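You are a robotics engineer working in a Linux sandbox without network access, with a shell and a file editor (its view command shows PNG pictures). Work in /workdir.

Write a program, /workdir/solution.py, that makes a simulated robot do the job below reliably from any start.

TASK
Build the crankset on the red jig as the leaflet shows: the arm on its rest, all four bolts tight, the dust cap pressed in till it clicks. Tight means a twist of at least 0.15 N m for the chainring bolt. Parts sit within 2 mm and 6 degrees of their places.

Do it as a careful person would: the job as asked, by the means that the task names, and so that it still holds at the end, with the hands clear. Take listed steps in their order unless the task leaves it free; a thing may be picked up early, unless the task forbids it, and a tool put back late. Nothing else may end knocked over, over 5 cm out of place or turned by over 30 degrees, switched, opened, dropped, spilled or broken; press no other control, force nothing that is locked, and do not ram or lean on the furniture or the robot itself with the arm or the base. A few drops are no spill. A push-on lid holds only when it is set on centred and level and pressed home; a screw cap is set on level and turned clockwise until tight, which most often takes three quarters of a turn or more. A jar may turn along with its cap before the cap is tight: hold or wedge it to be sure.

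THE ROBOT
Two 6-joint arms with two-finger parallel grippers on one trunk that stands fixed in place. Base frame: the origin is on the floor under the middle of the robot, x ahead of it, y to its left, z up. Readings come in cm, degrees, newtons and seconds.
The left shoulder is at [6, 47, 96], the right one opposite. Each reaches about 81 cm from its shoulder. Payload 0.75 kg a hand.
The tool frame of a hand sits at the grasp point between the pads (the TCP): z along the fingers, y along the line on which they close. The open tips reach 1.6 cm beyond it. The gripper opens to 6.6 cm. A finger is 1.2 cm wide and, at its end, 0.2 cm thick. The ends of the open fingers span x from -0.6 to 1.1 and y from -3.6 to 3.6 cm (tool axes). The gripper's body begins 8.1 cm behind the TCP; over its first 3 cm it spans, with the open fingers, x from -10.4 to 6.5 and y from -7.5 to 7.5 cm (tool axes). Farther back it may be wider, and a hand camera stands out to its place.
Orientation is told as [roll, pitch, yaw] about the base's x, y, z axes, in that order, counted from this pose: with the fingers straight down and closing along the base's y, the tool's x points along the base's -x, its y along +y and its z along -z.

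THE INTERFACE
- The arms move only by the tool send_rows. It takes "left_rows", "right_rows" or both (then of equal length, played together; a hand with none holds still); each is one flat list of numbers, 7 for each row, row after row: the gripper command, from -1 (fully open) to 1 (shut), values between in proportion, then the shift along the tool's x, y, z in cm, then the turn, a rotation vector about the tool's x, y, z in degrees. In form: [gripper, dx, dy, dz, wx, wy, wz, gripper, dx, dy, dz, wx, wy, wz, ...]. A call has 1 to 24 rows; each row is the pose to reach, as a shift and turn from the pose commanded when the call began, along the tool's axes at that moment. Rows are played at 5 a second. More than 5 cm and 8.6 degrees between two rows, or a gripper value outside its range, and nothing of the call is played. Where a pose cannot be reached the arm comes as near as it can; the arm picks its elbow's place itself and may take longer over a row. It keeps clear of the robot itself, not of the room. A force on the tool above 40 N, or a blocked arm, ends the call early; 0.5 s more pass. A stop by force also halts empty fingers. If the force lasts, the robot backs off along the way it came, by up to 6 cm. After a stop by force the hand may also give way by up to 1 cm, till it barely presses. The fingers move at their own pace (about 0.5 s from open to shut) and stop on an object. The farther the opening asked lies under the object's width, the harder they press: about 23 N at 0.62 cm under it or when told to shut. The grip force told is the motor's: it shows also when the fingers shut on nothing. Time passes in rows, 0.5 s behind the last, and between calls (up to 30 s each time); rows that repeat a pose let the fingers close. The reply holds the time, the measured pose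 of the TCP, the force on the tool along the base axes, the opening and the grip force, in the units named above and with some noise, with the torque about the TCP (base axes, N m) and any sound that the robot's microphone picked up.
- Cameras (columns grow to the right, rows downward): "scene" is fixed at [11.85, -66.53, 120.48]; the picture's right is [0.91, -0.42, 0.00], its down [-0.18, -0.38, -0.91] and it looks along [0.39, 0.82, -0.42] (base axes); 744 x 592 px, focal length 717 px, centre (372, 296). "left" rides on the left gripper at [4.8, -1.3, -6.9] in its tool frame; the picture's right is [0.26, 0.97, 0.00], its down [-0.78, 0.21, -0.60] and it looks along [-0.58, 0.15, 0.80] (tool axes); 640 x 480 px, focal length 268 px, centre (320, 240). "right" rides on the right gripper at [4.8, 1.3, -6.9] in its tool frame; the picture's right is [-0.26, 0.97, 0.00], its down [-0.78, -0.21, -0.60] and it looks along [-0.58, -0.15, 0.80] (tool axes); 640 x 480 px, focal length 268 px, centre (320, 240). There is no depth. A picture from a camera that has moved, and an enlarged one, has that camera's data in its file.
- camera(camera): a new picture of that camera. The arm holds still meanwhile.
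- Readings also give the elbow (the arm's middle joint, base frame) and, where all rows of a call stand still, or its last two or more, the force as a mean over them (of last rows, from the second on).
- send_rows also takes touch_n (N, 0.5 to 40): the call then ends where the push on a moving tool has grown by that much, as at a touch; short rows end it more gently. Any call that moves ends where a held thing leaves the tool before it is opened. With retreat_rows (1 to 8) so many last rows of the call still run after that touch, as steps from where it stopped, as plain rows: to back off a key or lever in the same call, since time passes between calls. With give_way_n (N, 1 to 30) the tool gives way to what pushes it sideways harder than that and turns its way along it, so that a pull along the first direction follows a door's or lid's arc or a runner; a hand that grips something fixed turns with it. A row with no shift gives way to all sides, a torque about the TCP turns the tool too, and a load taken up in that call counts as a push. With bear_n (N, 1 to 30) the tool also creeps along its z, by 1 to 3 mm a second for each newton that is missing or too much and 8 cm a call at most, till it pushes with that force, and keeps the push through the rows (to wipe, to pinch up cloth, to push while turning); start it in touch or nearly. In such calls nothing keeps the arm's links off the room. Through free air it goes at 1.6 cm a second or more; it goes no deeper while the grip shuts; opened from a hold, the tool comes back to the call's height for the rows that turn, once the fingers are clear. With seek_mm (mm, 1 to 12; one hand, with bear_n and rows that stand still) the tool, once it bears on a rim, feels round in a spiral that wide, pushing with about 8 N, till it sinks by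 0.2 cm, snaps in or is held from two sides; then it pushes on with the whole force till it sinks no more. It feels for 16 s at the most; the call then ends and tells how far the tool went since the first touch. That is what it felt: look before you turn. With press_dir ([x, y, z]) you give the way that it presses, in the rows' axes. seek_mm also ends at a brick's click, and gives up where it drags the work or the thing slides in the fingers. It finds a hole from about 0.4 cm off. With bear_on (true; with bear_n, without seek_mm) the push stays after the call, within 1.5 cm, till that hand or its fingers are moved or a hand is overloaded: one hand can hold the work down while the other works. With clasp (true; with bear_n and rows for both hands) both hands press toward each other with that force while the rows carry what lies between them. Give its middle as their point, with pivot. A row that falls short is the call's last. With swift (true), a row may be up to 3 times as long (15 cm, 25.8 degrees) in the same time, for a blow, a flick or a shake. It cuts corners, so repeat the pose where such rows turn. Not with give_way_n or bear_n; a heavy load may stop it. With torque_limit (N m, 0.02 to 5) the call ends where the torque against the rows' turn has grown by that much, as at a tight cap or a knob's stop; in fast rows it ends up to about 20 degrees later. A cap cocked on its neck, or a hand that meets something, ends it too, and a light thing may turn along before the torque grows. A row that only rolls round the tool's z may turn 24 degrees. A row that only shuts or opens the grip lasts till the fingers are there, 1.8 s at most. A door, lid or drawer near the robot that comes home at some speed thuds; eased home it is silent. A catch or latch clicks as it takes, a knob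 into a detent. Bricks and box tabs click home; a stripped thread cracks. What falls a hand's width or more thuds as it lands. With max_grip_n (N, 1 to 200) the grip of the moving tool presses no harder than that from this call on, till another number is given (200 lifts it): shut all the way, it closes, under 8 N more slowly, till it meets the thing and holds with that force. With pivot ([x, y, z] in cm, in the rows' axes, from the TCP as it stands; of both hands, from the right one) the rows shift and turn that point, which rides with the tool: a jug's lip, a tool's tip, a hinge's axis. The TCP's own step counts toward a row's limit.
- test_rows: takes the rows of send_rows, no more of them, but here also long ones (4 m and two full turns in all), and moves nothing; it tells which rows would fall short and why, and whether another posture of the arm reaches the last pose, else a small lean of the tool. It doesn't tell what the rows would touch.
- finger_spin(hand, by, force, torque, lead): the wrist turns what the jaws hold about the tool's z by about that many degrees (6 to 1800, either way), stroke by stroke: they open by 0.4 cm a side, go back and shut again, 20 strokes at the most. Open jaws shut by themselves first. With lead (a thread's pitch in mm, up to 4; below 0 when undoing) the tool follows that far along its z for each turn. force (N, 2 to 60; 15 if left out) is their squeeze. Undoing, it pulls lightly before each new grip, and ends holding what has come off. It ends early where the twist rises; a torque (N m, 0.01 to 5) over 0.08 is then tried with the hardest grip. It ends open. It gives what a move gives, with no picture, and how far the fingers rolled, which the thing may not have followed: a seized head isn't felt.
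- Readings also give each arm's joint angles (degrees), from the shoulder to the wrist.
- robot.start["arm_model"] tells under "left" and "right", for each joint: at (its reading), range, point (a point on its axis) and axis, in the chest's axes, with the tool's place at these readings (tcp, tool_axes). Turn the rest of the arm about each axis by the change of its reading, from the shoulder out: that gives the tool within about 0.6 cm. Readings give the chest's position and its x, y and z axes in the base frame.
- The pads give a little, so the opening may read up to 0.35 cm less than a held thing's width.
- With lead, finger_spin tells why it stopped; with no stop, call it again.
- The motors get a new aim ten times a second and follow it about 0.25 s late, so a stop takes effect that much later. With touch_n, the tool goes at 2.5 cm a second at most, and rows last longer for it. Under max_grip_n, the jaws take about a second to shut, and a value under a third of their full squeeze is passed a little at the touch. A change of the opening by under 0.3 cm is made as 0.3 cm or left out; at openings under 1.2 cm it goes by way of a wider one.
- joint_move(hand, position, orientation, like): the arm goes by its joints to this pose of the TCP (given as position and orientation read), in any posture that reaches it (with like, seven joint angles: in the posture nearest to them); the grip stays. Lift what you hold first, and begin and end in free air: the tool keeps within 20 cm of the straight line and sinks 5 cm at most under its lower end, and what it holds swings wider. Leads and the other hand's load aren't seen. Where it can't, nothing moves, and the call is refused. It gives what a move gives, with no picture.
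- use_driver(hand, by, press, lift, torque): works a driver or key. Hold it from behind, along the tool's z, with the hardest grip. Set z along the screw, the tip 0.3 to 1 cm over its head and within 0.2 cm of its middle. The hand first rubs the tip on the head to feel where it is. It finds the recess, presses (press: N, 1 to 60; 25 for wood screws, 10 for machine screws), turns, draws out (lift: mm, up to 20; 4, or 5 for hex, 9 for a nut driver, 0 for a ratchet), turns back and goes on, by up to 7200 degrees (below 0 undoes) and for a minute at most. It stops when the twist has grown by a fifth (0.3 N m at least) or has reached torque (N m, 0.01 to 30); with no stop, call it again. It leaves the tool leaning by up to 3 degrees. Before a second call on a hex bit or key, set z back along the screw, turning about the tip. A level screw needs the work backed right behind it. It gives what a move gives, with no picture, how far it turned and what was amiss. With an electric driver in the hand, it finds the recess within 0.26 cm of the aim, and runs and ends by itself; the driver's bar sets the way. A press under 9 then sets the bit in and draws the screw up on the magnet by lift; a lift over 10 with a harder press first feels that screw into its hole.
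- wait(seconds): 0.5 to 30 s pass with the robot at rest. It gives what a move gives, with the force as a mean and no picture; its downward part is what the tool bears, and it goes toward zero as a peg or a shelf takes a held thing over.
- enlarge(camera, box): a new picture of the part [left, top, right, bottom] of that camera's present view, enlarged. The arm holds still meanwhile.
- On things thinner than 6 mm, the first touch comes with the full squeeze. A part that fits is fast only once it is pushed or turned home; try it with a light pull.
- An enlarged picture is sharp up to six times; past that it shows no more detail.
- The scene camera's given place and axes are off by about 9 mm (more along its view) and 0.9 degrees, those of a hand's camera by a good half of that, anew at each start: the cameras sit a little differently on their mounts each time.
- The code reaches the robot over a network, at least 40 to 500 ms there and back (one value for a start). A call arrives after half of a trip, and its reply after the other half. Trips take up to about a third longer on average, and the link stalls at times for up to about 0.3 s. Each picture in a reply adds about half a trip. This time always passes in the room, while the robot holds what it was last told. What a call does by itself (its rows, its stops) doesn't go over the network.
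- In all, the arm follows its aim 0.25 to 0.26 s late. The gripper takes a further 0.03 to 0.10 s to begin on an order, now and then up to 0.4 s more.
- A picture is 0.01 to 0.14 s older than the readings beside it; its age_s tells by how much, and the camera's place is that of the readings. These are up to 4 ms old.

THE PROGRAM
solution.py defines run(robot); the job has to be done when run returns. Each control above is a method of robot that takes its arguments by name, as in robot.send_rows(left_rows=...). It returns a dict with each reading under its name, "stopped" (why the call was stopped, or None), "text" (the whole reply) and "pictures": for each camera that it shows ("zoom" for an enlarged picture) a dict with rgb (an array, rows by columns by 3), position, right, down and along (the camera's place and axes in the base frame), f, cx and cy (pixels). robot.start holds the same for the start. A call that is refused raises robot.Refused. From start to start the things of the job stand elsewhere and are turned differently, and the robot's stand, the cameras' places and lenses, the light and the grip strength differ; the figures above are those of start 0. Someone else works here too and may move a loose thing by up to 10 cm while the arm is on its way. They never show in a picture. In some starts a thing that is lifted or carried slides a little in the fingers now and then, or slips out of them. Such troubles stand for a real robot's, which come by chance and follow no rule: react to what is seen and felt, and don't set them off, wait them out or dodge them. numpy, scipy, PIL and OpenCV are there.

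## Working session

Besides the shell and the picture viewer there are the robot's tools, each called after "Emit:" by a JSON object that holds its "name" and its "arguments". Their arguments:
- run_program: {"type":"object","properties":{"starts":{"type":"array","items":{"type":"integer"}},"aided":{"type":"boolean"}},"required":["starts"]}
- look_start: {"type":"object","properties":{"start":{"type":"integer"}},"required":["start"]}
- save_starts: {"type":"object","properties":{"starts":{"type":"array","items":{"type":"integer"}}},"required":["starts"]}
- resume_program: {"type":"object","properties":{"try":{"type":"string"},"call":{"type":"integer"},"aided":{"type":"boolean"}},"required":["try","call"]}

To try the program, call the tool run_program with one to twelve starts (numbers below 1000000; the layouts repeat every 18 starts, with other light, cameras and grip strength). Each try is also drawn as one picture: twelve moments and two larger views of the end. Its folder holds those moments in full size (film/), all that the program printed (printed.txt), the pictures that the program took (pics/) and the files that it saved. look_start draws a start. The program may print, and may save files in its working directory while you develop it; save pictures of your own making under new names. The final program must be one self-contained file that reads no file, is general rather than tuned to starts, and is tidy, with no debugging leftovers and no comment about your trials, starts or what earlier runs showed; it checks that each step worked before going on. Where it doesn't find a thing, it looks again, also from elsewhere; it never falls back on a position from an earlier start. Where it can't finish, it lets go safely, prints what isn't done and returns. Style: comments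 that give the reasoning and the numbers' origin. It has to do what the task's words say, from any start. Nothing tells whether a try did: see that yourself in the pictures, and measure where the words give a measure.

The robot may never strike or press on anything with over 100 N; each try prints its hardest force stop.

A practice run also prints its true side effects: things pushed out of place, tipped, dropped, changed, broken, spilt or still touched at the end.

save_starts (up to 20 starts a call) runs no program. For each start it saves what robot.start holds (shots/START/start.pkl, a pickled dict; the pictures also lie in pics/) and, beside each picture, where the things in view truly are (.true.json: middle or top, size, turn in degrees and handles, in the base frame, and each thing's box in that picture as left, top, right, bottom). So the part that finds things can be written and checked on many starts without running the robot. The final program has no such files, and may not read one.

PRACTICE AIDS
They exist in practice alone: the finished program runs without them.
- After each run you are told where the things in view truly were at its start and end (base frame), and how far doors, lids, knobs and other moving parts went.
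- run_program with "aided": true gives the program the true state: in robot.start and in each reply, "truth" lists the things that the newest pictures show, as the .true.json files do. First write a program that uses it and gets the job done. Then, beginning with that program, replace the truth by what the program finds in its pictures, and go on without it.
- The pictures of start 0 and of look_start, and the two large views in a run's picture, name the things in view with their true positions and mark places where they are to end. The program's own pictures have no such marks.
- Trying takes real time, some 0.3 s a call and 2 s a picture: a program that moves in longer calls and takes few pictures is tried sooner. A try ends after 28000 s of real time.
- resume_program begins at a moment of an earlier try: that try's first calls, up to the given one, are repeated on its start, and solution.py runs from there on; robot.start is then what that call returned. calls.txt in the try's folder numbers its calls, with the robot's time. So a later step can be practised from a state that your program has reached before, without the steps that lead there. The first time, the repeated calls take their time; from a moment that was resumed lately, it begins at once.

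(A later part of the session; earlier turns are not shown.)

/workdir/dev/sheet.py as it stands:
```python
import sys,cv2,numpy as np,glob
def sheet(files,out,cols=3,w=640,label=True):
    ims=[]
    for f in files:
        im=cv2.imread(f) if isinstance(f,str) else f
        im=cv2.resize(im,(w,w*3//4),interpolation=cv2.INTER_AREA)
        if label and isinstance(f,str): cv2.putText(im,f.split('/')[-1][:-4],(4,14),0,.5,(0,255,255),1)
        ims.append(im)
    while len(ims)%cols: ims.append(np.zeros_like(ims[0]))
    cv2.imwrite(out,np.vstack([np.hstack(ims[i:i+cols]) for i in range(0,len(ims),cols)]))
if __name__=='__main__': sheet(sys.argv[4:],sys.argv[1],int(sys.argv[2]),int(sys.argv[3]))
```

Emit:
{"name": "run_program", "arguments": {"starts": [20,21,22,24,26,27,28,29,30,33,34,35]}}

```text
start 20: the program ran to its end; ended at 55 s after 37 calls; force stops 0; side effects: none; picture: runs/020_start20/film.png
truly, at the start (base frame, cm): small chainring middle [52.4, 44.4, 77.0], turned -85.0 degrees; large chainring middle [50.8, 62.7, 77.0], turned -85.0 degrees; crank middle [57.5, -7.3, 77.8], turned -92.0 degrees; sleeve nut middle [55.0, -29.5, 74.6], turned -21.0 degrees; chainring spacer middle [49.2, -8.7, 76.9], turned -92.0 degrees; sleeve nut middle [42.1, -29.3, 74.8], turned -89.0 degrees; chainring spacer middle [49.1, -12.7, 76.9], turned -92.0 degrees; sleeve nut middle [39.4, 11.9, 74.8], turned -114.0 degrees; chainring spacer middle [49.0, -16.7, 76.9], turned -92.0 degrees; sleeve nut middle [38.6, -9.4, 74.8], turned 44.0 degrees; chainring spacer middle [48.9, -20.7, 76.9], turned -92.0 degrees; dust cap middle [44.1, 11.3, 74.6], turned -58.0 degrees; chainring bolt middle [45.4, 3.4, 76.9], turned -92.0 degrees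; chainring bolt middle [45.3, -0.6, 76.9], turned -92.0 degrees; chainring bolt middle [49.6, 3.2, 76.9], turned -92.0 degrees; chainring bolt middle [49.5, -0.8, 76.9], turned -92.0 degrees
truly, at the end (base frame, cm): small chainring middle [52.4, 44.4, 77.0], turned -85.0 degrees; large chainring middle [50.8, 62.7, 77.0], turned -85.0 degrees; crank middle [57.5, -7.3, 77.8], turned -92.0 degrees; chainring spacer middle [49.2, -8.7, 76.9], turned -92.0 degrees; sleeve nut middle [42.1, -29.3, 74.8], turned -89.0 degrees; chainring spacer middle [49.1, -12.7, 76.9], turned -92.0 degrees; sleeve nut middle [39.4, 11.9, 74.8], turned -114.0 degrees; chainring spacer middle [49.0, -16.7, 76.9], turned -92.0 degrees; sleeve nut middle [38.6, -9.4, 74.8], turned 44.0 degrees; chainring spacer middle [48.9, -20.7, 76.9], turned -92.0 degrees; dust cap middle [44.1, 11.3, 74.6], turned -58.0 degrees; chainring bolt middle [45.4, 3.4, 76.9], turned -92.0 degrees; chainring bolt middle [45.3, -0.6, 76.9], turned -92.0 degrees; chainring bolt middle [49.6, 3.2, 76.9], turned -92.0 degrees; chainring bolt middle [49.5, -0.8, 76.9], turned -92.0 degrees; crank board middle [52.8, -10.9, 77.1], turned -92.0 degrees

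start 21: the program ran to its end; ended at 53 s after 37 calls; force stops 0; side effects: none; picture: runs/020_start21/film.png
truly, at the start (base frame, cm): small chainring middle [51.0, 39.3, 77.0], turned -73.0 degrees; large chainring middle [45.7, 56.9, 77.0], turned -73.0 degrees; crank middle [52.1, -12.8, 77.8], turned -90.0 degrees; sleeve nut middle [60.5, -12.0, 74.8], turned -71.0 degrees; chainring spacer middle [43.9, -14.5, 76.9], turned -90.0 degrees; sleeve nut middle [35.0, 0.1, 74.8], turned -168.0 degrees; chainring spacer middle [43.9, -18.5, 76.9], turned -90.0 degrees; sleeve nut middle [49.9, -33.7, 74.8], turned -74.0 degrees; chainring spacer middle [43.9, -22.5, 76.9], turned -90.0 degrees; sleeve nut middle [43.2, -9.9, 76.5], turned -43.0 degrees; chainring spacer middle [43.9, -26.5, 76.9], turned -90.0 degrees; dust cap middle [34.4, -29.4, 74.6], turned -137.0 degrees; chainring bolt middle [39.7, -2.5, 76.9], turned -90.0 degrees; chainring bolt middle [39.7, -6.5, 76.9], turned -90.0 degrees; chainring bolt middle [43.9, -2.5, 76.9], turned -90.0 degrees; chainring bolt middle [43.9, -6.5, 76.9], turned -90.0 degrees
truly, at the end (base frame, cm): small chainring middle [51.0, 39.3, 77.0], turned -73.0 degrees; large chainring middle [45.7, 56.9, 77.0], turned -73.0 degrees; crank middle [52.1, -12.8, 77.8], turned -90.0 degrees; sleeve nut middle [60.5, -12.0, 74.8], turned -71.0 degrees; chainring spacer middle [43.9, -14.5, 76.9], turned -90.0 degrees; sleeve nut middle [35.0, 0.1, 74.8], turned -168.0 degrees; chainring spacer middle [43.9, -18.5, 76.9], turned -90.0 degrees; sleeve nut middle [49.9, -33.7, 74.8], turned -74.0 degrees; chainring spacer middle [43.9, -22.5, 76.9], turned -90.0 degrees; sleeve nut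 middle [43.2, -9.9, 76.5], turned -43.0 degrees; chainring spacer middle [43.9, -26.5, 76.9], turned -90.0 degrees; dust cap middle [34.4, -29.4, 74.6], turned -137.0 degrees; chainring bolt middle [39.7, -2.5, 76.9], turned -90.0 degrees; chainring bolt middle [39.7, -6.5, 76.9], turned -90.0 degrees; chainring bolt middle [43.9, -2.5, 76.9], turned -90.0 degrees; chainring bolt middle [43.9, -6.5, 76.9], turned -90.0 degrees

start 22: the program ran to its end; ended at 54 s after 37 calls; force stops 0; side effects: none; picture: runs/020_start22/film.png
truly, at the start (base frame, cm): small chainring middle [50.6, 31.4, 77.0], turned -94.0 degrees; large chainring middle [51.9, 49.7, 77.0], turned -94.0 degrees; crank middle [50.9, -22.5, 77.8], turned -89.0 degrees; sleeve nut middle [46.1, -45.0, 74.8], turned 173.0 degrees; chainring spacer middle [42.7, -24.4, 76.9], turned -89.0 degrees; sleeve nut middle [41.6, -40.4, 76.5], turned -133.0 degrees; chainring spacer middle [42.8, -28.4, 76.9], turned -89.0 degrees; sleeve nut middle [37.0, -38.8, 76.5], turned 94.0 degrees; chainring spacer middle [42.9, -32.4, 76.9], turned -89.0 degrees; sleeve nut middle [37.5, -46.2, 74.8], turned -148.0 degrees; chainring spacer middle [43.0, -36.4, 76.9], turned -89.0 degrees; dust cap middle [34.5, -8.5, 74.6], turned -121.0 degrees; chainring bolt middle [38.3, -12.5, 76.9], turned -89.0 degrees; chainring bolt middle [38.4, -16.5, 76.9], turned -89.0 degrees; chainring bolt middle [42.5, -12.4, 76.9], turned -89.0 degrees; chainring bolt middle [42.6, -16.4, 76.9], turned -89.0 degrees
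truly, at the end (base frame, cm): small chainring middle [50.6, 31.4, 77.0], turned -94.0 degrees; large chainring middle [51.9, 49.7, 77.0], turned -94.0 degrees; crank middle [50.9, -22.5, 77.8], turned -89.0 degrees; sleeve nut middle [46.1, -45.0, 74.8], turned 173.0 degrees; chainring spacer middle [42.7, -24.4, 76.9], turned -89.0 degrees; sleeve nut middle [41.6, -40.4, 76.5], turned -133.0 degrees; chainring spacer middle [42.8, -28.4, 76.9], turned -89.0 degrees; sleeve nut middle [37.0, -38.8, 76.5], turned 94.0 degrees; chainring spacer middle [42.9, -32.4, 76.9], turned -89.0 degrees; sleeve nut middle [37.5, -46.2, 74.8], turned -148.0 degrees; chainring spacer middle [43.0, -36.4, 76.9], turned -89.0 degrees; dust cap middle [34.5, -8.5, 74.6], turned -121.0 degrees; chainring bolt middle [38.3, -12.5, 76.9], turned -89.0 degrees; chainring bolt middle [38.4, -16.5, 76.9], turned -89.0 degrees; chainring bolt middle [42.5, -12.4, 76.9], turned -89.0 degrees; chainring bolt middle [42.6, -16.4, 76.9], turned -89.0 degrees

start 24: the program ran to its end; ended at 52 s after 37 calls; force stops 0; side effects: none; picture: runs/020_start24/film.png
truly, at the start (base frame, cm): small chainring middle [45.7, 25.2, 77.0], turned -101.0 degrees; large chainring middle [49.2, 43.3, 77.0], turned -101.0 degrees; crank middle [47.1, -27.8, 77.8], turned -90.0 degrees; sleeve nut middle [30.3, -29.5, 74.8], turned -56.0 degrees; chainring spacer middle [38.9, -29.5, 76.9], turned -90.0 degrees; sleeve nut middle [29.1, -12.0, 74.8], turned 3.0 degrees; chainring spacer middle [38.9, -33.5, 76.9], turned -90.0 degrees; sleeve nut middle [30.4, -45.4, 74.6], turned 4.0 degrees; chainring spacer middle [38.9, -37.5, 76.9], turned -90.0 degrees; sleeve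 nut middle [35.2, -50.5, 74.8], turned -139.0 degrees; chainring spacer middle [38.9, -41.5, 76.9], turned -90.0 degrees; dust cap middle [33.9, -33.6, 76.3], turned -98.0 degrees; chainring bolt middle [34.7, -17.5, 76.9], turned -90.0 degrees; chainring bolt middle [34.7, -21.5, 76.9], turned -90.0 degrees; chainring bolt middle [38.9, -17.5, 76.9], turned -90.0 degrees; chainring bolt middle [38.9, -21.5, 76.9], turned -90.0 degrees
truly, at the end (base frame, cm): small chainring middle [45.7, 25.2, 77.0], turned -101.0 degrees; large chainring middle [49.2, 43.3, 77.0], turned -101.0 degrees; crank middle [47.1, -27.8, 77.8], turned -90.0 degrees; sleeve nut middle [30.3, -29.5, 74.8], turned -56.0 degrees; chainring spacer middle [38.9, -29.5, 76.9], turned -90.0 degrees; sleeve nut middle [29.1, -12.0, 74.8], turned 3.0 degrees; chainring spacer middle [38.9, -33.5, 76.9], turned -90.0 degrees; sleeve nut middle [30.4, -45.4, 74.6], turned 4.0 degrees; chainring spacer middle [38.9, -37.5, 76.9], turned -90.0 degrees; sleeve nut middle [35.2, -50.5, 74.8], turned -139.0 degrees; chainring spacer middle [38.9, -41.5, 76.9], turned -90.0 degrees; dust cap middle [33.9, -33.6, 76.3], turned -98.0 degrees; chainring bolt middle [34.7, -17.5, 76.9], turned -90.0 degrees; chainring bolt middle [34.7, -21.5, 76.9], turned -90.0 degrees; chainring bolt middle [38.9, -17.5, 76.9], turned -90.0 degrees; chainring bolt middle [38.9, -21.5, 76.9], turned -90.0 degrees

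start 26: the program ran to its end; ended at 49 s after 37 calls; force stops 0; side effects: none; picture: runs/020_start26/film.png
truly, at the start (base frame, cm): small chainring middle [64.2, 31.2, 77.0], turned -87.0 degrees; large chainring middle [63.2, 49.6, 77.0], turned -87.0 degrees; crank middle [62.1, -22.8, 77.8], turned -90.0 degrees; sleeve nut middle [53.4, -6.7, 74.8], turned 41.0 degrees; chainring spacer middle [53.9, -24.5, 76.9], turned -90.0 degrees; sleeve nut middle [44.7, -25.7, 74.8], turned 95.0 degrees; chainring spacer middle [53.9, -28.5, 76.9], turned -90.0 degrees; sleeve nut middle [59.6, -43.6, 74.8], turned -26.0 degrees; chainring spacer middle [53.9, -32.5, 76.9], turned -90.0 degrees; sleeve nut middle [69.6, -23.7, 74.8], turned 44.0 degrees; chainring spacer middle [53.9, -36.5, 76.9], turned -90.0 degrees; dust cap middle [48.1, 0.1, 74.6], turned 60.0 degrees; chainring bolt middle [49.7, -12.5, 76.9], turned -90.0 degrees; chainring bolt middle [49.7, -16.5, 76.9], turned -90.0 degrees; chainring bolt middle [53.9, -12.5, 76.9], turned -90.0 degrees; chainring bolt middle [53.9, -16.5, 76.9], turned -90.0 degrees
truly, at the end (base frame, cm): small chainring middle [64.2, 31.2, 77.0], turned -87.0 degrees; large chainring middle [63.2, 49.6, 77.0], turned -87.0 degrees; crank middle [62.1, -22.8, 77.8], turned -90.0 degrees; sleeve nut middle [53.4, -6.7, 74.8], turned 41.0 degrees; chainring spacer middle [53.9, -24.5, 76.9], turned -90.0 degrees; sleeve nut middle [44.7, -25.7, 74.8], turned 95.0 degrees; chainring spacer middle [53.9, -28.5, 76.9], turned -90.0 degrees; sleeve nut middle [59.6, -43.6, 74.8], turned -26.0 degrees; chainring spacer middle [53.9, -32.5, 76.9], turned -90.0 degrees; sleeve nut middle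 [69.6, -23.7, 74.8], turned 44.0 degrees; chainring spacer middle [53.9, -36.5, 76.9], turned -90.0 degrees; dust cap middle [48.1, 0.1, 74.6], turned 60.0 degrees; chainring bolt middle [49.7, -12.5, 76.9], turned -90.0 degrees; chainring bolt middle [49.7, -16.5, 76.9], turned -90.0 degrees; chainring bolt middle [53.9, -12.5, 76.9], turned -90.0 degrees; chainring bolt middle [53.9, -16.5, 76.9], turned -90.0 degrees

start 27: the program ran to its end; ended at 52 s after 37 calls; force stops 0; side effects: none; picture: runs/020_start27/film.png
truly, at the start (base frame, cm): small chainring middle [43.7, 32.6, 77.0], turned -84.0 degrees; large chainring middle [41.8, 50.9, 77.0], turned -84.0 degrees; crank middle [47.1, -22.8, 77.8], turned -90.0 degrees; sleeve nut middle [30.9, -16.7, 74.8], turned -10.0 degrees; chainring spacer middle [38.9, -24.5, 76.9], turned -90.0 degrees; sleeve nut middle [56.5, -8.4, 74.8], turned -8.0 degrees; chainring spacer middle [38.9, -28.5, 76.9], turned -90.0 degrees; sleeve nut middle [34.8, -28.5, 76.5], turned 69.0 degrees; chainring spacer middle [38.9, -32.5, 76.9], turned -90.0 degrees; sleeve nut middle [29.7, -41.6, 74.8], turned 43.0 degrees; chainring spacer middle [38.9, -36.5, 76.9], turned -90.0 degrees; dust cap middle [37.0, -7.3, 74.6], turned -45.0 degrees; chainring bolt middle [34.7, -12.5, 76.9], turned -90.0 degrees; chainring bolt middle [34.7, -16.5, 76.9], turned -90.0 degrees; chainring bolt middle [38.9, -12.5, 76.9], turned -90.0 degrees; chainring bolt middle [38.9, -16.5, 76.9], turned -90.0 degrees
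truly, at the end (base frame, cm): small chainring middle [43.7, 32.6, 77.0], turned -84.0 degrees; large chainring middle [41.8, 50.9, 77.0], turned -84.0 degrees; crank middle [47.1, -22.8, 77.8], turned -90.0 degrees; sleeve nut middle [30.9, -16.7, 74.8], turned -10.0 degrees; chainring spacer middle [38.9, -24.5, 76.9], turned -90.0 degrees; sleeve nut middle [56.5, -8.4, 74.8], turned -8.0 degrees; chainring spacer middle [38.9, -28.5, 76.9], turned -90.0 degrees; sleeve nut middle [34.8, -28.5, 76.5], turned 69.0 degrees; chainring spacer middle [38.9, -32.5, 76.9], turned -90.0 degrees; dust cap middle [37.0, -7.3, 74.6], turned -45.0 degrees; chainring bolt middle [34.7, -12.5, 76.9], turned -90.0 degrees; chainring bolt middle [34.7, -16.5, 76.9], turned -90.0 degrees; chainring bolt middle [38.9, -12.5, 76.9], turned -90.0 degrees; chainring bolt middle [38.9, -16.5, 76.9], turned -90.0 degrees; crank board middle [42.5, -26.5, 77.1], turned -90.0 degrees; t-handle hex key middle [48.0, -40.0, 81.6], turned -90.0 degrees

start 28: the program ran to its end; ended at 60 s after 37 calls; force stops 0; side effects: none; picture: runs/020_start28/film.png
truly, at the start (base frame, cm): small chainring middle [46.5, 26.9, 77.0], turned -88.0 degrees; large chainring middle [45.8, 45.3, 77.0], turned -88.0 degrees; crank middle [49.8, -30.0, 77.8], turned -89.0 degrees; sleeve nut middle [38.1, -13.2, 74.8], turned -62.0 degrees; chainring spacer middle [41.6, -31.9, 76.9], turned -89.0 degrees; sleeve nut middle [33.8, -22.6, 74.8], turned 139.0 degrees; chainring spacer middle [41.7, -35.9, 76.9], turned -89.0 degrees; sleeve nut middle [35.6, -38.2, 76.5], turned -78.0 degrees; chainring spacer middle [41.8, -39.9, 76.9], turned -89.0 degrees; sleeve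 nut middle [33.5, -9.9, 74.8], turned -22.0 degrees; chainring spacer middle [41.9, -43.9, 76.9], turned -89.0 degrees; dust cap middle [38.0, -7.1, 74.6], turned 103.0 degrees; chainring bolt middle [37.2, -20.0, 76.9], turned -89.0 degrees; chainring bolt middle [37.3, -24.0, 76.9], turned -89.0 degrees; chainring bolt middle [41.4, -19.9, 76.9], turned -89.0 degrees; chainring bolt middle [41.5, -23.9, 76.9], turned -89.0 degrees
truly, at the end (base frame, cm): small chainring middle [46.5, 26.9, 77.0], turned -88.0 degrees; large chainring middle [45.8, 45.3, 77.0], turned -88.0 degrees; crank middle [49.8, -30.0, 77.8], turned -89.0 degrees; sleeve nut middle [38.1, -13.2, 74.8], turned -62.0 degrees; chainring spacer middle [41.6, -31.9, 76.9], turned -89.0 degrees; sleeve nut middle [33.8, -22.6, 74.8], turned 139.0 degrees; chainring spacer middle [41.7, -35.9, 76.9], turned -89.0 degrees; sleeve nut middle [35.6, -38.2, 76.5], turned -78.0 degrees; chainring spacer middle [41.8, -39.9, 76.9], turned -89.0 degrees; sleeve nut middle [33.5, -9.9, 74.8], turned -22.0 degrees; chainring spacer middle [41.9, -43.9, 76.9], turned -89.0 degrees; dust cap middle [38.0, -7.1, 74.6], turned 103.0 degrees; chainring bolt middle [37.2, -20.0, 76.9], turned -89.0 degrees; chainring bolt middle [37.3, -24.0, 76.9], turned -89.0 degrees; chainring bolt middle [41.4, -19.9, 76.9], turned -89.0 degrees; chainring bolt middle [41.5, -23.9, 76.9], turned -89.0 degrees

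start 29: the program ran to its end; ended at 58 s after 37 calls; force stops 0; side effects: none; picture: runs/020_start29/film.png
truly, at the start (base frame, cm): small chainring middle [44.3, 38.4, 77.0], turned -102.0 degrees; large chainring middle [48.1, 56.4, 77.0], turned -102.0 degrees; crank middle [47.1, -17.8, 77.8], turned -90.0 degrees; sleeve nut middle [28.3, -31.6, 74.8], turned -172.0 degrees; chainring spacer middle [38.9, -19.5, 76.9], turned -90.0 degrees; sleeve nut middle [30.0, -22.4, 74.8], turned -34.0 degrees; chainring spacer middle [38.9, -23.5, 76.9], turned -90.0 degrees; sleeve nut middle [55.6, -17.7, 74.8], turned -116.0 degrees; chainring spacer middle [38.9, -27.5, 76.9], turned -90.0 degrees; sleeve nut middle [43.0, -39.0, 74.8], turned 99.0 degrees; chainring spacer middle [38.9, -31.5, 76.9], turned -90.0 degrees; dust cap middle [30.1, -0.8, 74.6], turned 109.0 degrees; chainring bolt middle [34.7, -7.5, 76.9], turned -90.0 degrees; chainring bolt middle [34.7, -11.5, 76.9], turned -90.0 degrees; chainring bolt middle [38.9, -7.5, 76.9], turned -90.0 degrees; chainring bolt middle [38.9, -11.5, 76.9], turned -90.0 degrees
truly, at the end (base frame, cm): small chainring middle [44.3, 38.4, 77.0], turned -102.0 degrees; large chainring middle [48.1, 56.4, 77.0], turned -102.0 degrees; crank middle [47.1, -17.8, 77.8], turned -90.0 degrees; sleeve nut middle [28.3, -31.6, 74.8], turned -172.0 degrees; chainring spacer middle [38.9, -19.5, 76.9], turned -90.0 degrees; sleeve nut middle [30.0, -22.4, 74.8], turned -34.0 degrees; chainring spacer middle [38.9, -23.5, 76.9], turned -90.0 degrees; sleeve nut middle [55.6, -17.7, 74.8], turned -116.0 degrees; chainring spacer middle [38.9, -27.5, 76.9], turned -90.0 degrees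; sleeve nut middle [43.0, -39.0, 74.8], turned 99.0 degrees; chainring spacer middle [38.9, -31.5, 76.9], turned -90.0 degrees; dust cap middle [30.1, -0.8, 74.6], turned 109.0 degrees; chainring bolt middle [34.7, -7.5, 76.9], turned -90.0 degrees; chainring bolt middle [34.7, -11.5, 76.9], turned -90.0 degrees; chainring bolt middle [38.9, -7.5, 76.9], turned -90.0 degrees; chainring bolt middle [38.9, -11.5, 76.9], turned -90.0 degrees

start 30: the program ran to its end; ended at 69 s after 37 calls; force stops 0; side effects: none; picture: runs/020_start30/film.png
truly, at the start (base frame, cm): small chainring middle [42.9, 27.6, 77.0], turned -92.0 degrees; large chainring middle [43.5, 46.0, 77.0], turned -92.0 degrees; crank middle [47.1, -27.8, 77.8], turned -90.0 degrees; sleeve nut middle [30.2, -34.1, 74.8], turned 118.0 degrees; chainring spacer middle [38.9, -29.5, 76.9], turned -90.0 degrees; sleeve nut middle [28.2, -28.4, 74.8], turned -151.0 degrees; chainring spacer middle [38.9, -33.5, 76.9], turned -90.0 degrees; sleeve nut middle [44.8, -50.2, 74.6], turned -175.0 degrees; chainring spacer middle [38.9, -37.5, 76.9], turned -90.0 degrees; sleeve nut middle [29.5, -48.9, 74.8], turned 77.0 degrees; chainring spacer middle [38.9, -41.5, 76.9], turned -90.0 degrees; dust cap middle [29.1, -40.9, 74.6], turned 117.0 degrees; chainring bolt middle [34.7, -17.5, 76.9], turned -90.0 degrees; chainring bolt middle [34.7, -21.5, 76.9], turned -90.0 degrees; chainring bolt middle [38.9, -17.5, 76.9], turned -90.0 degrees; chainring bolt middle [38.9, -21.5, 76.9], turned -90.0 degrees
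truly, at the end (base frame, cm): small chainring middle [42.9, 27.6, 77.0], turned -92.0 degrees; large chainring middle [43.5, 46.0, 77.0], turned -92.0 degrees; crank middle [47.1, -27.8, 77.8], turned -90.0 degrees; sleeve nut middle [30.2, -34.1, 74.8], turned 118.0 degrees; chainring spacer middle [38.9, -29.5, 76.9], turned -90.0 degrees; sleeve nut middle [28.2, -28.4, 74.8], turned -151.0 degrees; chainring spacer middle [38.9, -33.5, 76.9], turned -90.0 degrees; sleeve nut middle [44.8, -50.2, 74.6], turned -175.0 degrees; chainring spacer middle [38.9, -37.5, 76.9], turned -90.0 degrees; sleeve nut middle [29.5, -48.9, 74.8], turned 77.0 degrees; chainring spacer middle [38.9, -41.5, 76.9], turned -90.0 degrees; dust cap middle [29.1, -40.9, 74.6], turned 117.0 degrees; chainring bolt middle [34.7, -17.5, 76.9], turned -90.0 degrees; chainring bolt middle [34.7, -21.5, 76.9], turned -90.0 degrees; chainring bolt middle [38.9, -17.5, 76.9], turned -90.0 degrees; chainring bolt middle [38.9, -21.5, 76.9], turned -90.0 degrees

start 33: the program ran to its end; ended at 52 s after 37 calls; force stops 0; side effects: none; picture: runs/020_start33/film.png
truly, at the start (base frame, cm): small chainring middle [53.3, 43.0, 77.0], turned -83.0 degrees; large chainring middle [50.9, 61.2, 77.0], turned -83.0 degrees; crank middle [57.1, -12.8, 77.8], turned -90.0 degrees; sleeve nut middle [45.8, 14.5, 74.8], turned -20.0 degrees; chainring spacer middle [48.9, -14.5, 76.9], turned -90.0 degrees; sleeve nut middle [52.5, -34.3, 74.8], turned -179.0 degrees; chainring spacer middle [48.9, -18.5, 76.9], turned -90.0 degrees; sleeve nut middle [42.3, -36.1, 74.8], turned -161.0 degrees; chainring spacer middle [48.9, -22.5, 76.9], turned -90.0 degrees;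 sleeve nut middle [44.6, -16.4, 76.5], turned 124.0 degrees; chainring spacer middle [48.9, -26.5, 76.9], turned -90.0 degrees; dust cap middle [39.7, -15.3, 74.6], turned 128.0 degrees; chainring bolt middle [44.7, -2.5, 76.9], turned -90.0 degrees; chainring bolt middle [44.7, -6.5, 76.9], turned -90.0 degrees; chainring bolt middle [48.9, -2.5, 76.9], turned -90.0 degrees; chainring bolt middle [48.9, -6.5, 76.9], turned -90.0 degrees
truly, at the end (base frame, cm): small chainring middle [53.3, 43.0, 77.0], turned -83.0 degrees; large chainring middle [50.9, 61.2, 77.0], turned -83.0 degrees; crank middle [57.1, -12.8, 77.8], turned -90.0 degrees; sleeve nut middle [45.8, 14.5, 74.8], turned -20.0 degrees; chainring spacer middle [48.9, -14.5, 76.9], turned -90.0 degrees; sleeve nut middle [52.5, -34.3, 74.8], turned -179.0 degrees; chainring spacer middle [48.9, -18.5, 76.9], turned -90.0 degrees; sleeve nut middle [42.3, -36.1, 74.8], turned -161.0 degrees; chainring spacer middle [48.9, -22.5, 76.9], turned -90.0 degrees; sleeve nut middle [44.6, -16.4, 76.5], turned 124.0 degrees; chainring spacer middle [48.9, -26.5, 76.9], turned -90.0 degrees; dust cap middle [39.7, -15.3, 74.6], turned 128.0 degrees; chainring bolt middle [44.7, -2.5, 76.9], turned -90.0 degrees; chainring bolt middle [44.7, -6.5, 76.9], turned -90.0 degrees; chainring bolt middle [48.9, -2.5, 76.9], turned -90.0 degrees; chainring bolt middle [48.9, -6.5, 76.9], turned -90.0 degrees

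start 34: the program ran to its end; ended at 53 s after 37 calls; force stops 0; side effects: none; picture: runs/020_start34/film.png
truly, at the start (base frame, cm): small chainring middle [43.1, 28.6, 77.0], turned -87.0 degrees; large chainring middle [42.0, 47.0, 77.0], turned -87.0 degrees; crank middle [46.8, -22.3, 77.8], turned -91.0 degrees; sleeve nut middle [37.6, -3.8, 74.8], turned 110.0 degrees; chainring spacer middle [38.6, -23.9, 76.9], turned -91.0 degrees; sleeve nut middle [28.7, -31.1, 74.8], turned 99.0 degrees; chainring spacer middle [38.6, -27.9, 76.9], turned -91.0 degrees; sleeve nut middle [28.6, -16.8, 74.8], turned 119.0 degrees; chainring spacer middle [38.5, -31.9, 76.9], turned -91.0 degrees; sleeve nut middle [30.7, -44.9, 74.8], turned -17.0 degrees; chainring spacer middle [38.5, -35.9, 76.9], turned -91.0 degrees; dust cap middle [39.9, -45.9, 74.6], turned 87.0 degrees; chainring bolt middle [34.6, -11.9, 76.9], turned -91.0 degrees; chainring bolt middle [34.5, -15.9, 76.9], turned -91.0 degrees; chainring bolt middle [38.8, -11.9, 76.9], turned -91.0 degrees; chainring bolt middle [38.7, -15.9, 76.9], turned -91.0 degrees
truly, at the end (base frame, cm): small chainring middle [43.1, 28.6, 77.0], turned -87.0 degrees; large chainring middle [42.0, 47.0, 77.0], turned -87.0 degrees; crank middle [46.8, -22.3, 77.8], turned -91.0 degrees; sleeve nut middle [37.6, -3.8, 74.8], turned 110.0 degrees; chainring spacer middle [38.6, -23.9, 76.9], turned -91.0 degrees; sleeve nut middle [28.7, -31.1, 74.8], turned 99.0 degrees; chainring spacer middle [38.6, -27.9, 76.9], turned -91.0 degrees; sleeve nut middle [28.6, -16.8, 74.8], turned 119.0 degrees; chainring spacer middle [38.5, -31.9, 76.9], turned -91.0 degrees; sleeve nut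 middle [30.7, -44.9, 74.8], turned -17.0 degrees; chainring spacer middle [38.5, -35.9, 76.9], turned -91.0 degrees; chainring bolt middle [34.6, -11.9, 76.9], turned -91.0 degrees; chainring bolt middle [34.5, -15.9, 76.9], turned -91.0 degrees; chainring bolt middle [38.8, -11.9, 76.9], turned -91.0 degrees; chainring bolt middle [38.7, -15.9, 76.9], turned -91.0 degrees; crank board middle [42.2, -26.0, 77.1], turned -91.0 degrees

start 35: the program ran to its end; ended at 56 s after 37 calls; force stops 0; side effects: none; picture: runs/020_start35/film.png
truly, at the start (base frame, cm): small chainring middle [57.5, 39.4, 77.0], turned -91.0 degrees; large chainring middle [57.9, 57.8, 77.0], turned -91.0 degrees; crank middle [59.3, -16.3, 77.8], turned -90.0 degrees; sleeve nut middle [39.6, -10.6, 74.8], turned 146.0 degrees; chainring spacer middle [51.1, -18.0, 76.9], turned -90.0 degrees; sleeve nut middle [40.0, -15.8, 74.8], turned -100.0 degrees; chainring spacer middle [51.1, -22.0, 76.9], turned -90.0 degrees; sleeve nut middle [45.9, -29.2, 76.5], turned -159.0 degrees; chainring spacer middle [51.1, -26.0, 76.9], turned -90.0 degrees; sleeve nut middle [52.2, -33.9, 76.5], turned 28.0 degrees; chainring spacer middle [51.0, -30.0, 76.9], turned -90.0 degrees; dust cap middle [45.2, 7.1, 74.6], turned -167.0 degrees; chainring bolt middle [47.0, -5.9, 76.9], turned -90.0 degrees; chainring bolt middle [47.0, -9.9, 76.9], turned -90.0 degrees; chainring bolt middle [51.2, -6.0, 76.9], turned -90.0 degrees; chainring bolt middle [51.2, -10.0, 76.9], turned -90.0 degrees
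truly, at the end (base frame, cm): small chainring middle [57.5, 39.4, 77.0], turned -91.0 degrees; large chainring middle [57.9, 57.8, 77.0], turned -91.0 degrees; crank middle [59.3, -16.3, 77.8], turned -90.0 degrees; sleeve nut middle [39.6, -10.6, 74.8], turned 146.0 degrees; chainring spacer middle [51.1, -18.0, 76.9], turned -90.0 degrees; sleeve nut middle [40.0, -15.8, 74.8], turned -100.0 degrees; chainring spacer middle [51.1, -22.0, 76.9], turned -90.0 degrees; sleeve nut middle [45.9, -29.2, 76.5], turned -159.0 degrees; chainring spacer middle [51.1, -26.0, 76.9], turned -90.0 degrees; sleeve nut middle [52.2, -33.9, 76.5], turned 28.0 degrees; chainring spacer middle [51.0, -30.0, 76.9], turned -90.0 degrees; dust cap middle [45.2, 7.1, 74.6], turned -167.0 degrees; chainring bolt middle [47.0, -5.9, 76.9], turned -90.0 degrees; chainring bolt middle [47.0, -9.9, 76.9], turned -90.0 degrees; chainring bolt middle [51.2, -6.0, 76.9], turned -90.0 degrees; chainring bolt middle [51.2, -10.0, 76.9], turned -90.0 degrees
```

```bash
cd /workdir; for d in runs/020_*; do echo "# $d"; cut -c1-170 $d/dbg.txt; done; du -sh runs; df -h . | tail -1
```

```text
# runs/020_start20
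[11 17] left [ 0.   -0.03  0.01 -0.38  0.14  4.29] [57.98 26.45 74.02] -90.0 [0.23 0.25 0.14 0.24 0.19] [0.85 0.86 0.96 0.94 0.91]
[29 45] right [-0.    0.01 -0.01 -0.67 -3.45 -2.  ] [ 52.91 -10.82  73.93] -92.2 [0.17 0.15 0.13 0.12 0.3 ] [0.9  0.86 0.75 0.7  0.7 ]
# runs/020_start21
[11 17] left [ 0.    0.16 -0.37  1.32 -1.13  2.06] [53.25 21.38 73.96] -89.6 [0.19 0.13 0.14 0.15 0.23] [0.84 0.96 0.99 0.95 0.93]
[29 43] right [ 0.    0.05  0.23  2.02 -0.47 -0.09] [ 47.04 -16.6   74.  ] -89.4 [0.17 0.11 0.16 0.23 0.29] [0.81 0.88 0.88 0.87 0.69]
# runs/020_start22
[11 17] left [-0.    0.05 -0.22 -0.5  -1.15  2.4 ] [52.84 11.35 73.89] -90.3 [0.23 0.26 0.21 0.23 0.38] [0.87 0.89 0.93 0.96 0.88]
[29 43] right [-0.    0.06  0.3  -0.62  0.57  2.68] [ 46.31 -26.05  74.07] -88.9 [0.34 0.12 0.24 0.18 0.26] [0.69 0.92 0.97 0.85 0.71]
# runs/020_start24
[11 17] left [-0.    0.06  0.06  1.5  -1.99 -3.77] [48.2   6.36 74.  ] -89.5 [0.29 0.25 0.25 0.26 0.26] [0.88 0.91 0.97 0.95 0.85]
[29 42] right [ 0.    0.03  0.06 -0.43  1.3  -2.71] [ 42.53 -31.44  74.01] -90.2 [0.27 0.15 0.17 0.08 0.27] [0.75 0.88 0.94 0.88 0.71]
# runs/020_start26
[11 15] left [ 0.    0.17 -0.46  2.4  -1.1   1.77] [63.59 11.46 74.  ] -89.2 [0.36 0.3  0.3  0.24 0.37] [0.8  0.87 0.91 0.86 0.89]
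[29 39] right [ 0.   -0.04  0.15 -0.37  0.81 -2.32] [ 57.53 -26.46  73.98] -90.3 [0.15 0.2  0.13 0.1  0.26] [0.87 0.9  0.93 0.88 0.8 ]
# runs/020_start27
[11 16] left [-0.    0.2  -0.14  1.72 -2.17 -1.23] [48.36 11.36 73.95] -89.1 [0.23 0.22 0.2  0.23 0.26] [0.87 0.96 0.95 0.95 0.9 ]
[29 42] right [-0.   -0.01  0.08  0.28 -1.17 -1.13] [ 42.47 -26.48  74.  ] -90.1 [0.08 0.06 0.2  0.08 0.3 ] [0.92 0.88 0.95 0.86 0.76]
# runs/020_start28
[11 17] left [-0.   -0.11 -0.01  1.16  0.14 -1.17] [53.28  6.46 73.95] -89.6 [0.26 0.37 0.16 0.22 0.25] [0.84 0.83 0.89 0.92 0.86]
[29 47] right [ 0.   -0.03  0.02  2.38 -0.08  1.21] [ 45.1  -34.04  73.92] -88.1 [0.14 0.19 0.17 0.15 0.23] [0.95 0.92 0.99 0.87 0.78]
# runs/020_start29
[11 18] left [ 0.   -0.24  0.29  0.96 -1.17  0.49] [48.17 16.46 73.98] -89.8 [0.28 0.24 0.25 0.23 0.31] [0.86 0.86 0.97 0.92 0.86]
[29 46] right [ 0.    0.1   0.08 -2.35  0.45  0.85] [ 42.79 -21.14  74.11] -90.9 [0.23 0.15 0.15 0.12 0.33] [0.84 0.88 0.87 0.91 0.7 ]
# runs/020_start30
[11 21] left [-0.    0.02  0.16 -2.42 -0.49 -2.08] [47.44  6.42 73.91] -90.9 [0.28 0.17 0.18 0.2  0.26] [0.82 0.81 0.89 0.93 0.8 ]
[29 54] right [-0.    0.05  0.31 -1.64  0.25 -0.41] [ 42.5  -31.22  74.05] -90.8 [0.13 0.28 0.21 0.36 0.33] [0.74 0.87 0.94 0.88 0.66]
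# runs/020_start33
[11 17] left [-0.    0.05 -0.11  0.14 -2.1   0.64] [58.03 21.41 73.91] -89.9 [0.25 0.33 0.22 0.22 0.23] [0.82 0.89 0.99 0.95 0.92]
[29 42] right [ 0.   -0.07 -0.02 -2.98 -1.01  1.8 ] [ 53.09 -16.41  74.07] -91.0 [0.17 0.51 0.21 0.17 0.41] [0.85 0.84 0.88 0.89 0.69]
# runs/020_start34
[11 16] left [-0.    0.33 -0.26  3.57 -1.04  1.29] [48.62 11.16 74.12] -89.0 [0.3  0.24 0.29 0.27 0.39] [0.85 0.96 0.98 0.96 0.92]
[29 42] right [ 0.   -0.03  0.03 -0.63 -0.59 -2.52] [ 42.26 -25.99  73.97] -90.9 [0.11 0.16 0.19 0.12 0.43] [0.92 0.87 0.92 0.89 0.53]
# runs/020_start35
[11 18] left [-0.   -0.02 -0.15 -1.6   1.38  1.18] [57.83 21.42 73.93] -90.4 [0.2  0.14 0.16 0.16 0.19] [0.85 0.92 0.99 0.92 0.91]
[29 45] right [-0.    0.01  0.01 -0.63  1.63 -2.17] [ 54.86 -20.06  73.98] -90.7 [0.37 0.2  0.26 0.21 0.46] [0.78 0.85 0.86 0.88 0.74]
881M	runs
/dev/vda        252G  2.5G   79G   4% /
```

```bash
cd /workdir
python3 dev/sheet.py /tmp/a.png 4 400 runs/020_start20/v*_over.jpg runs/020_start30/v*_over.jpg
```

```text
(no output)
```

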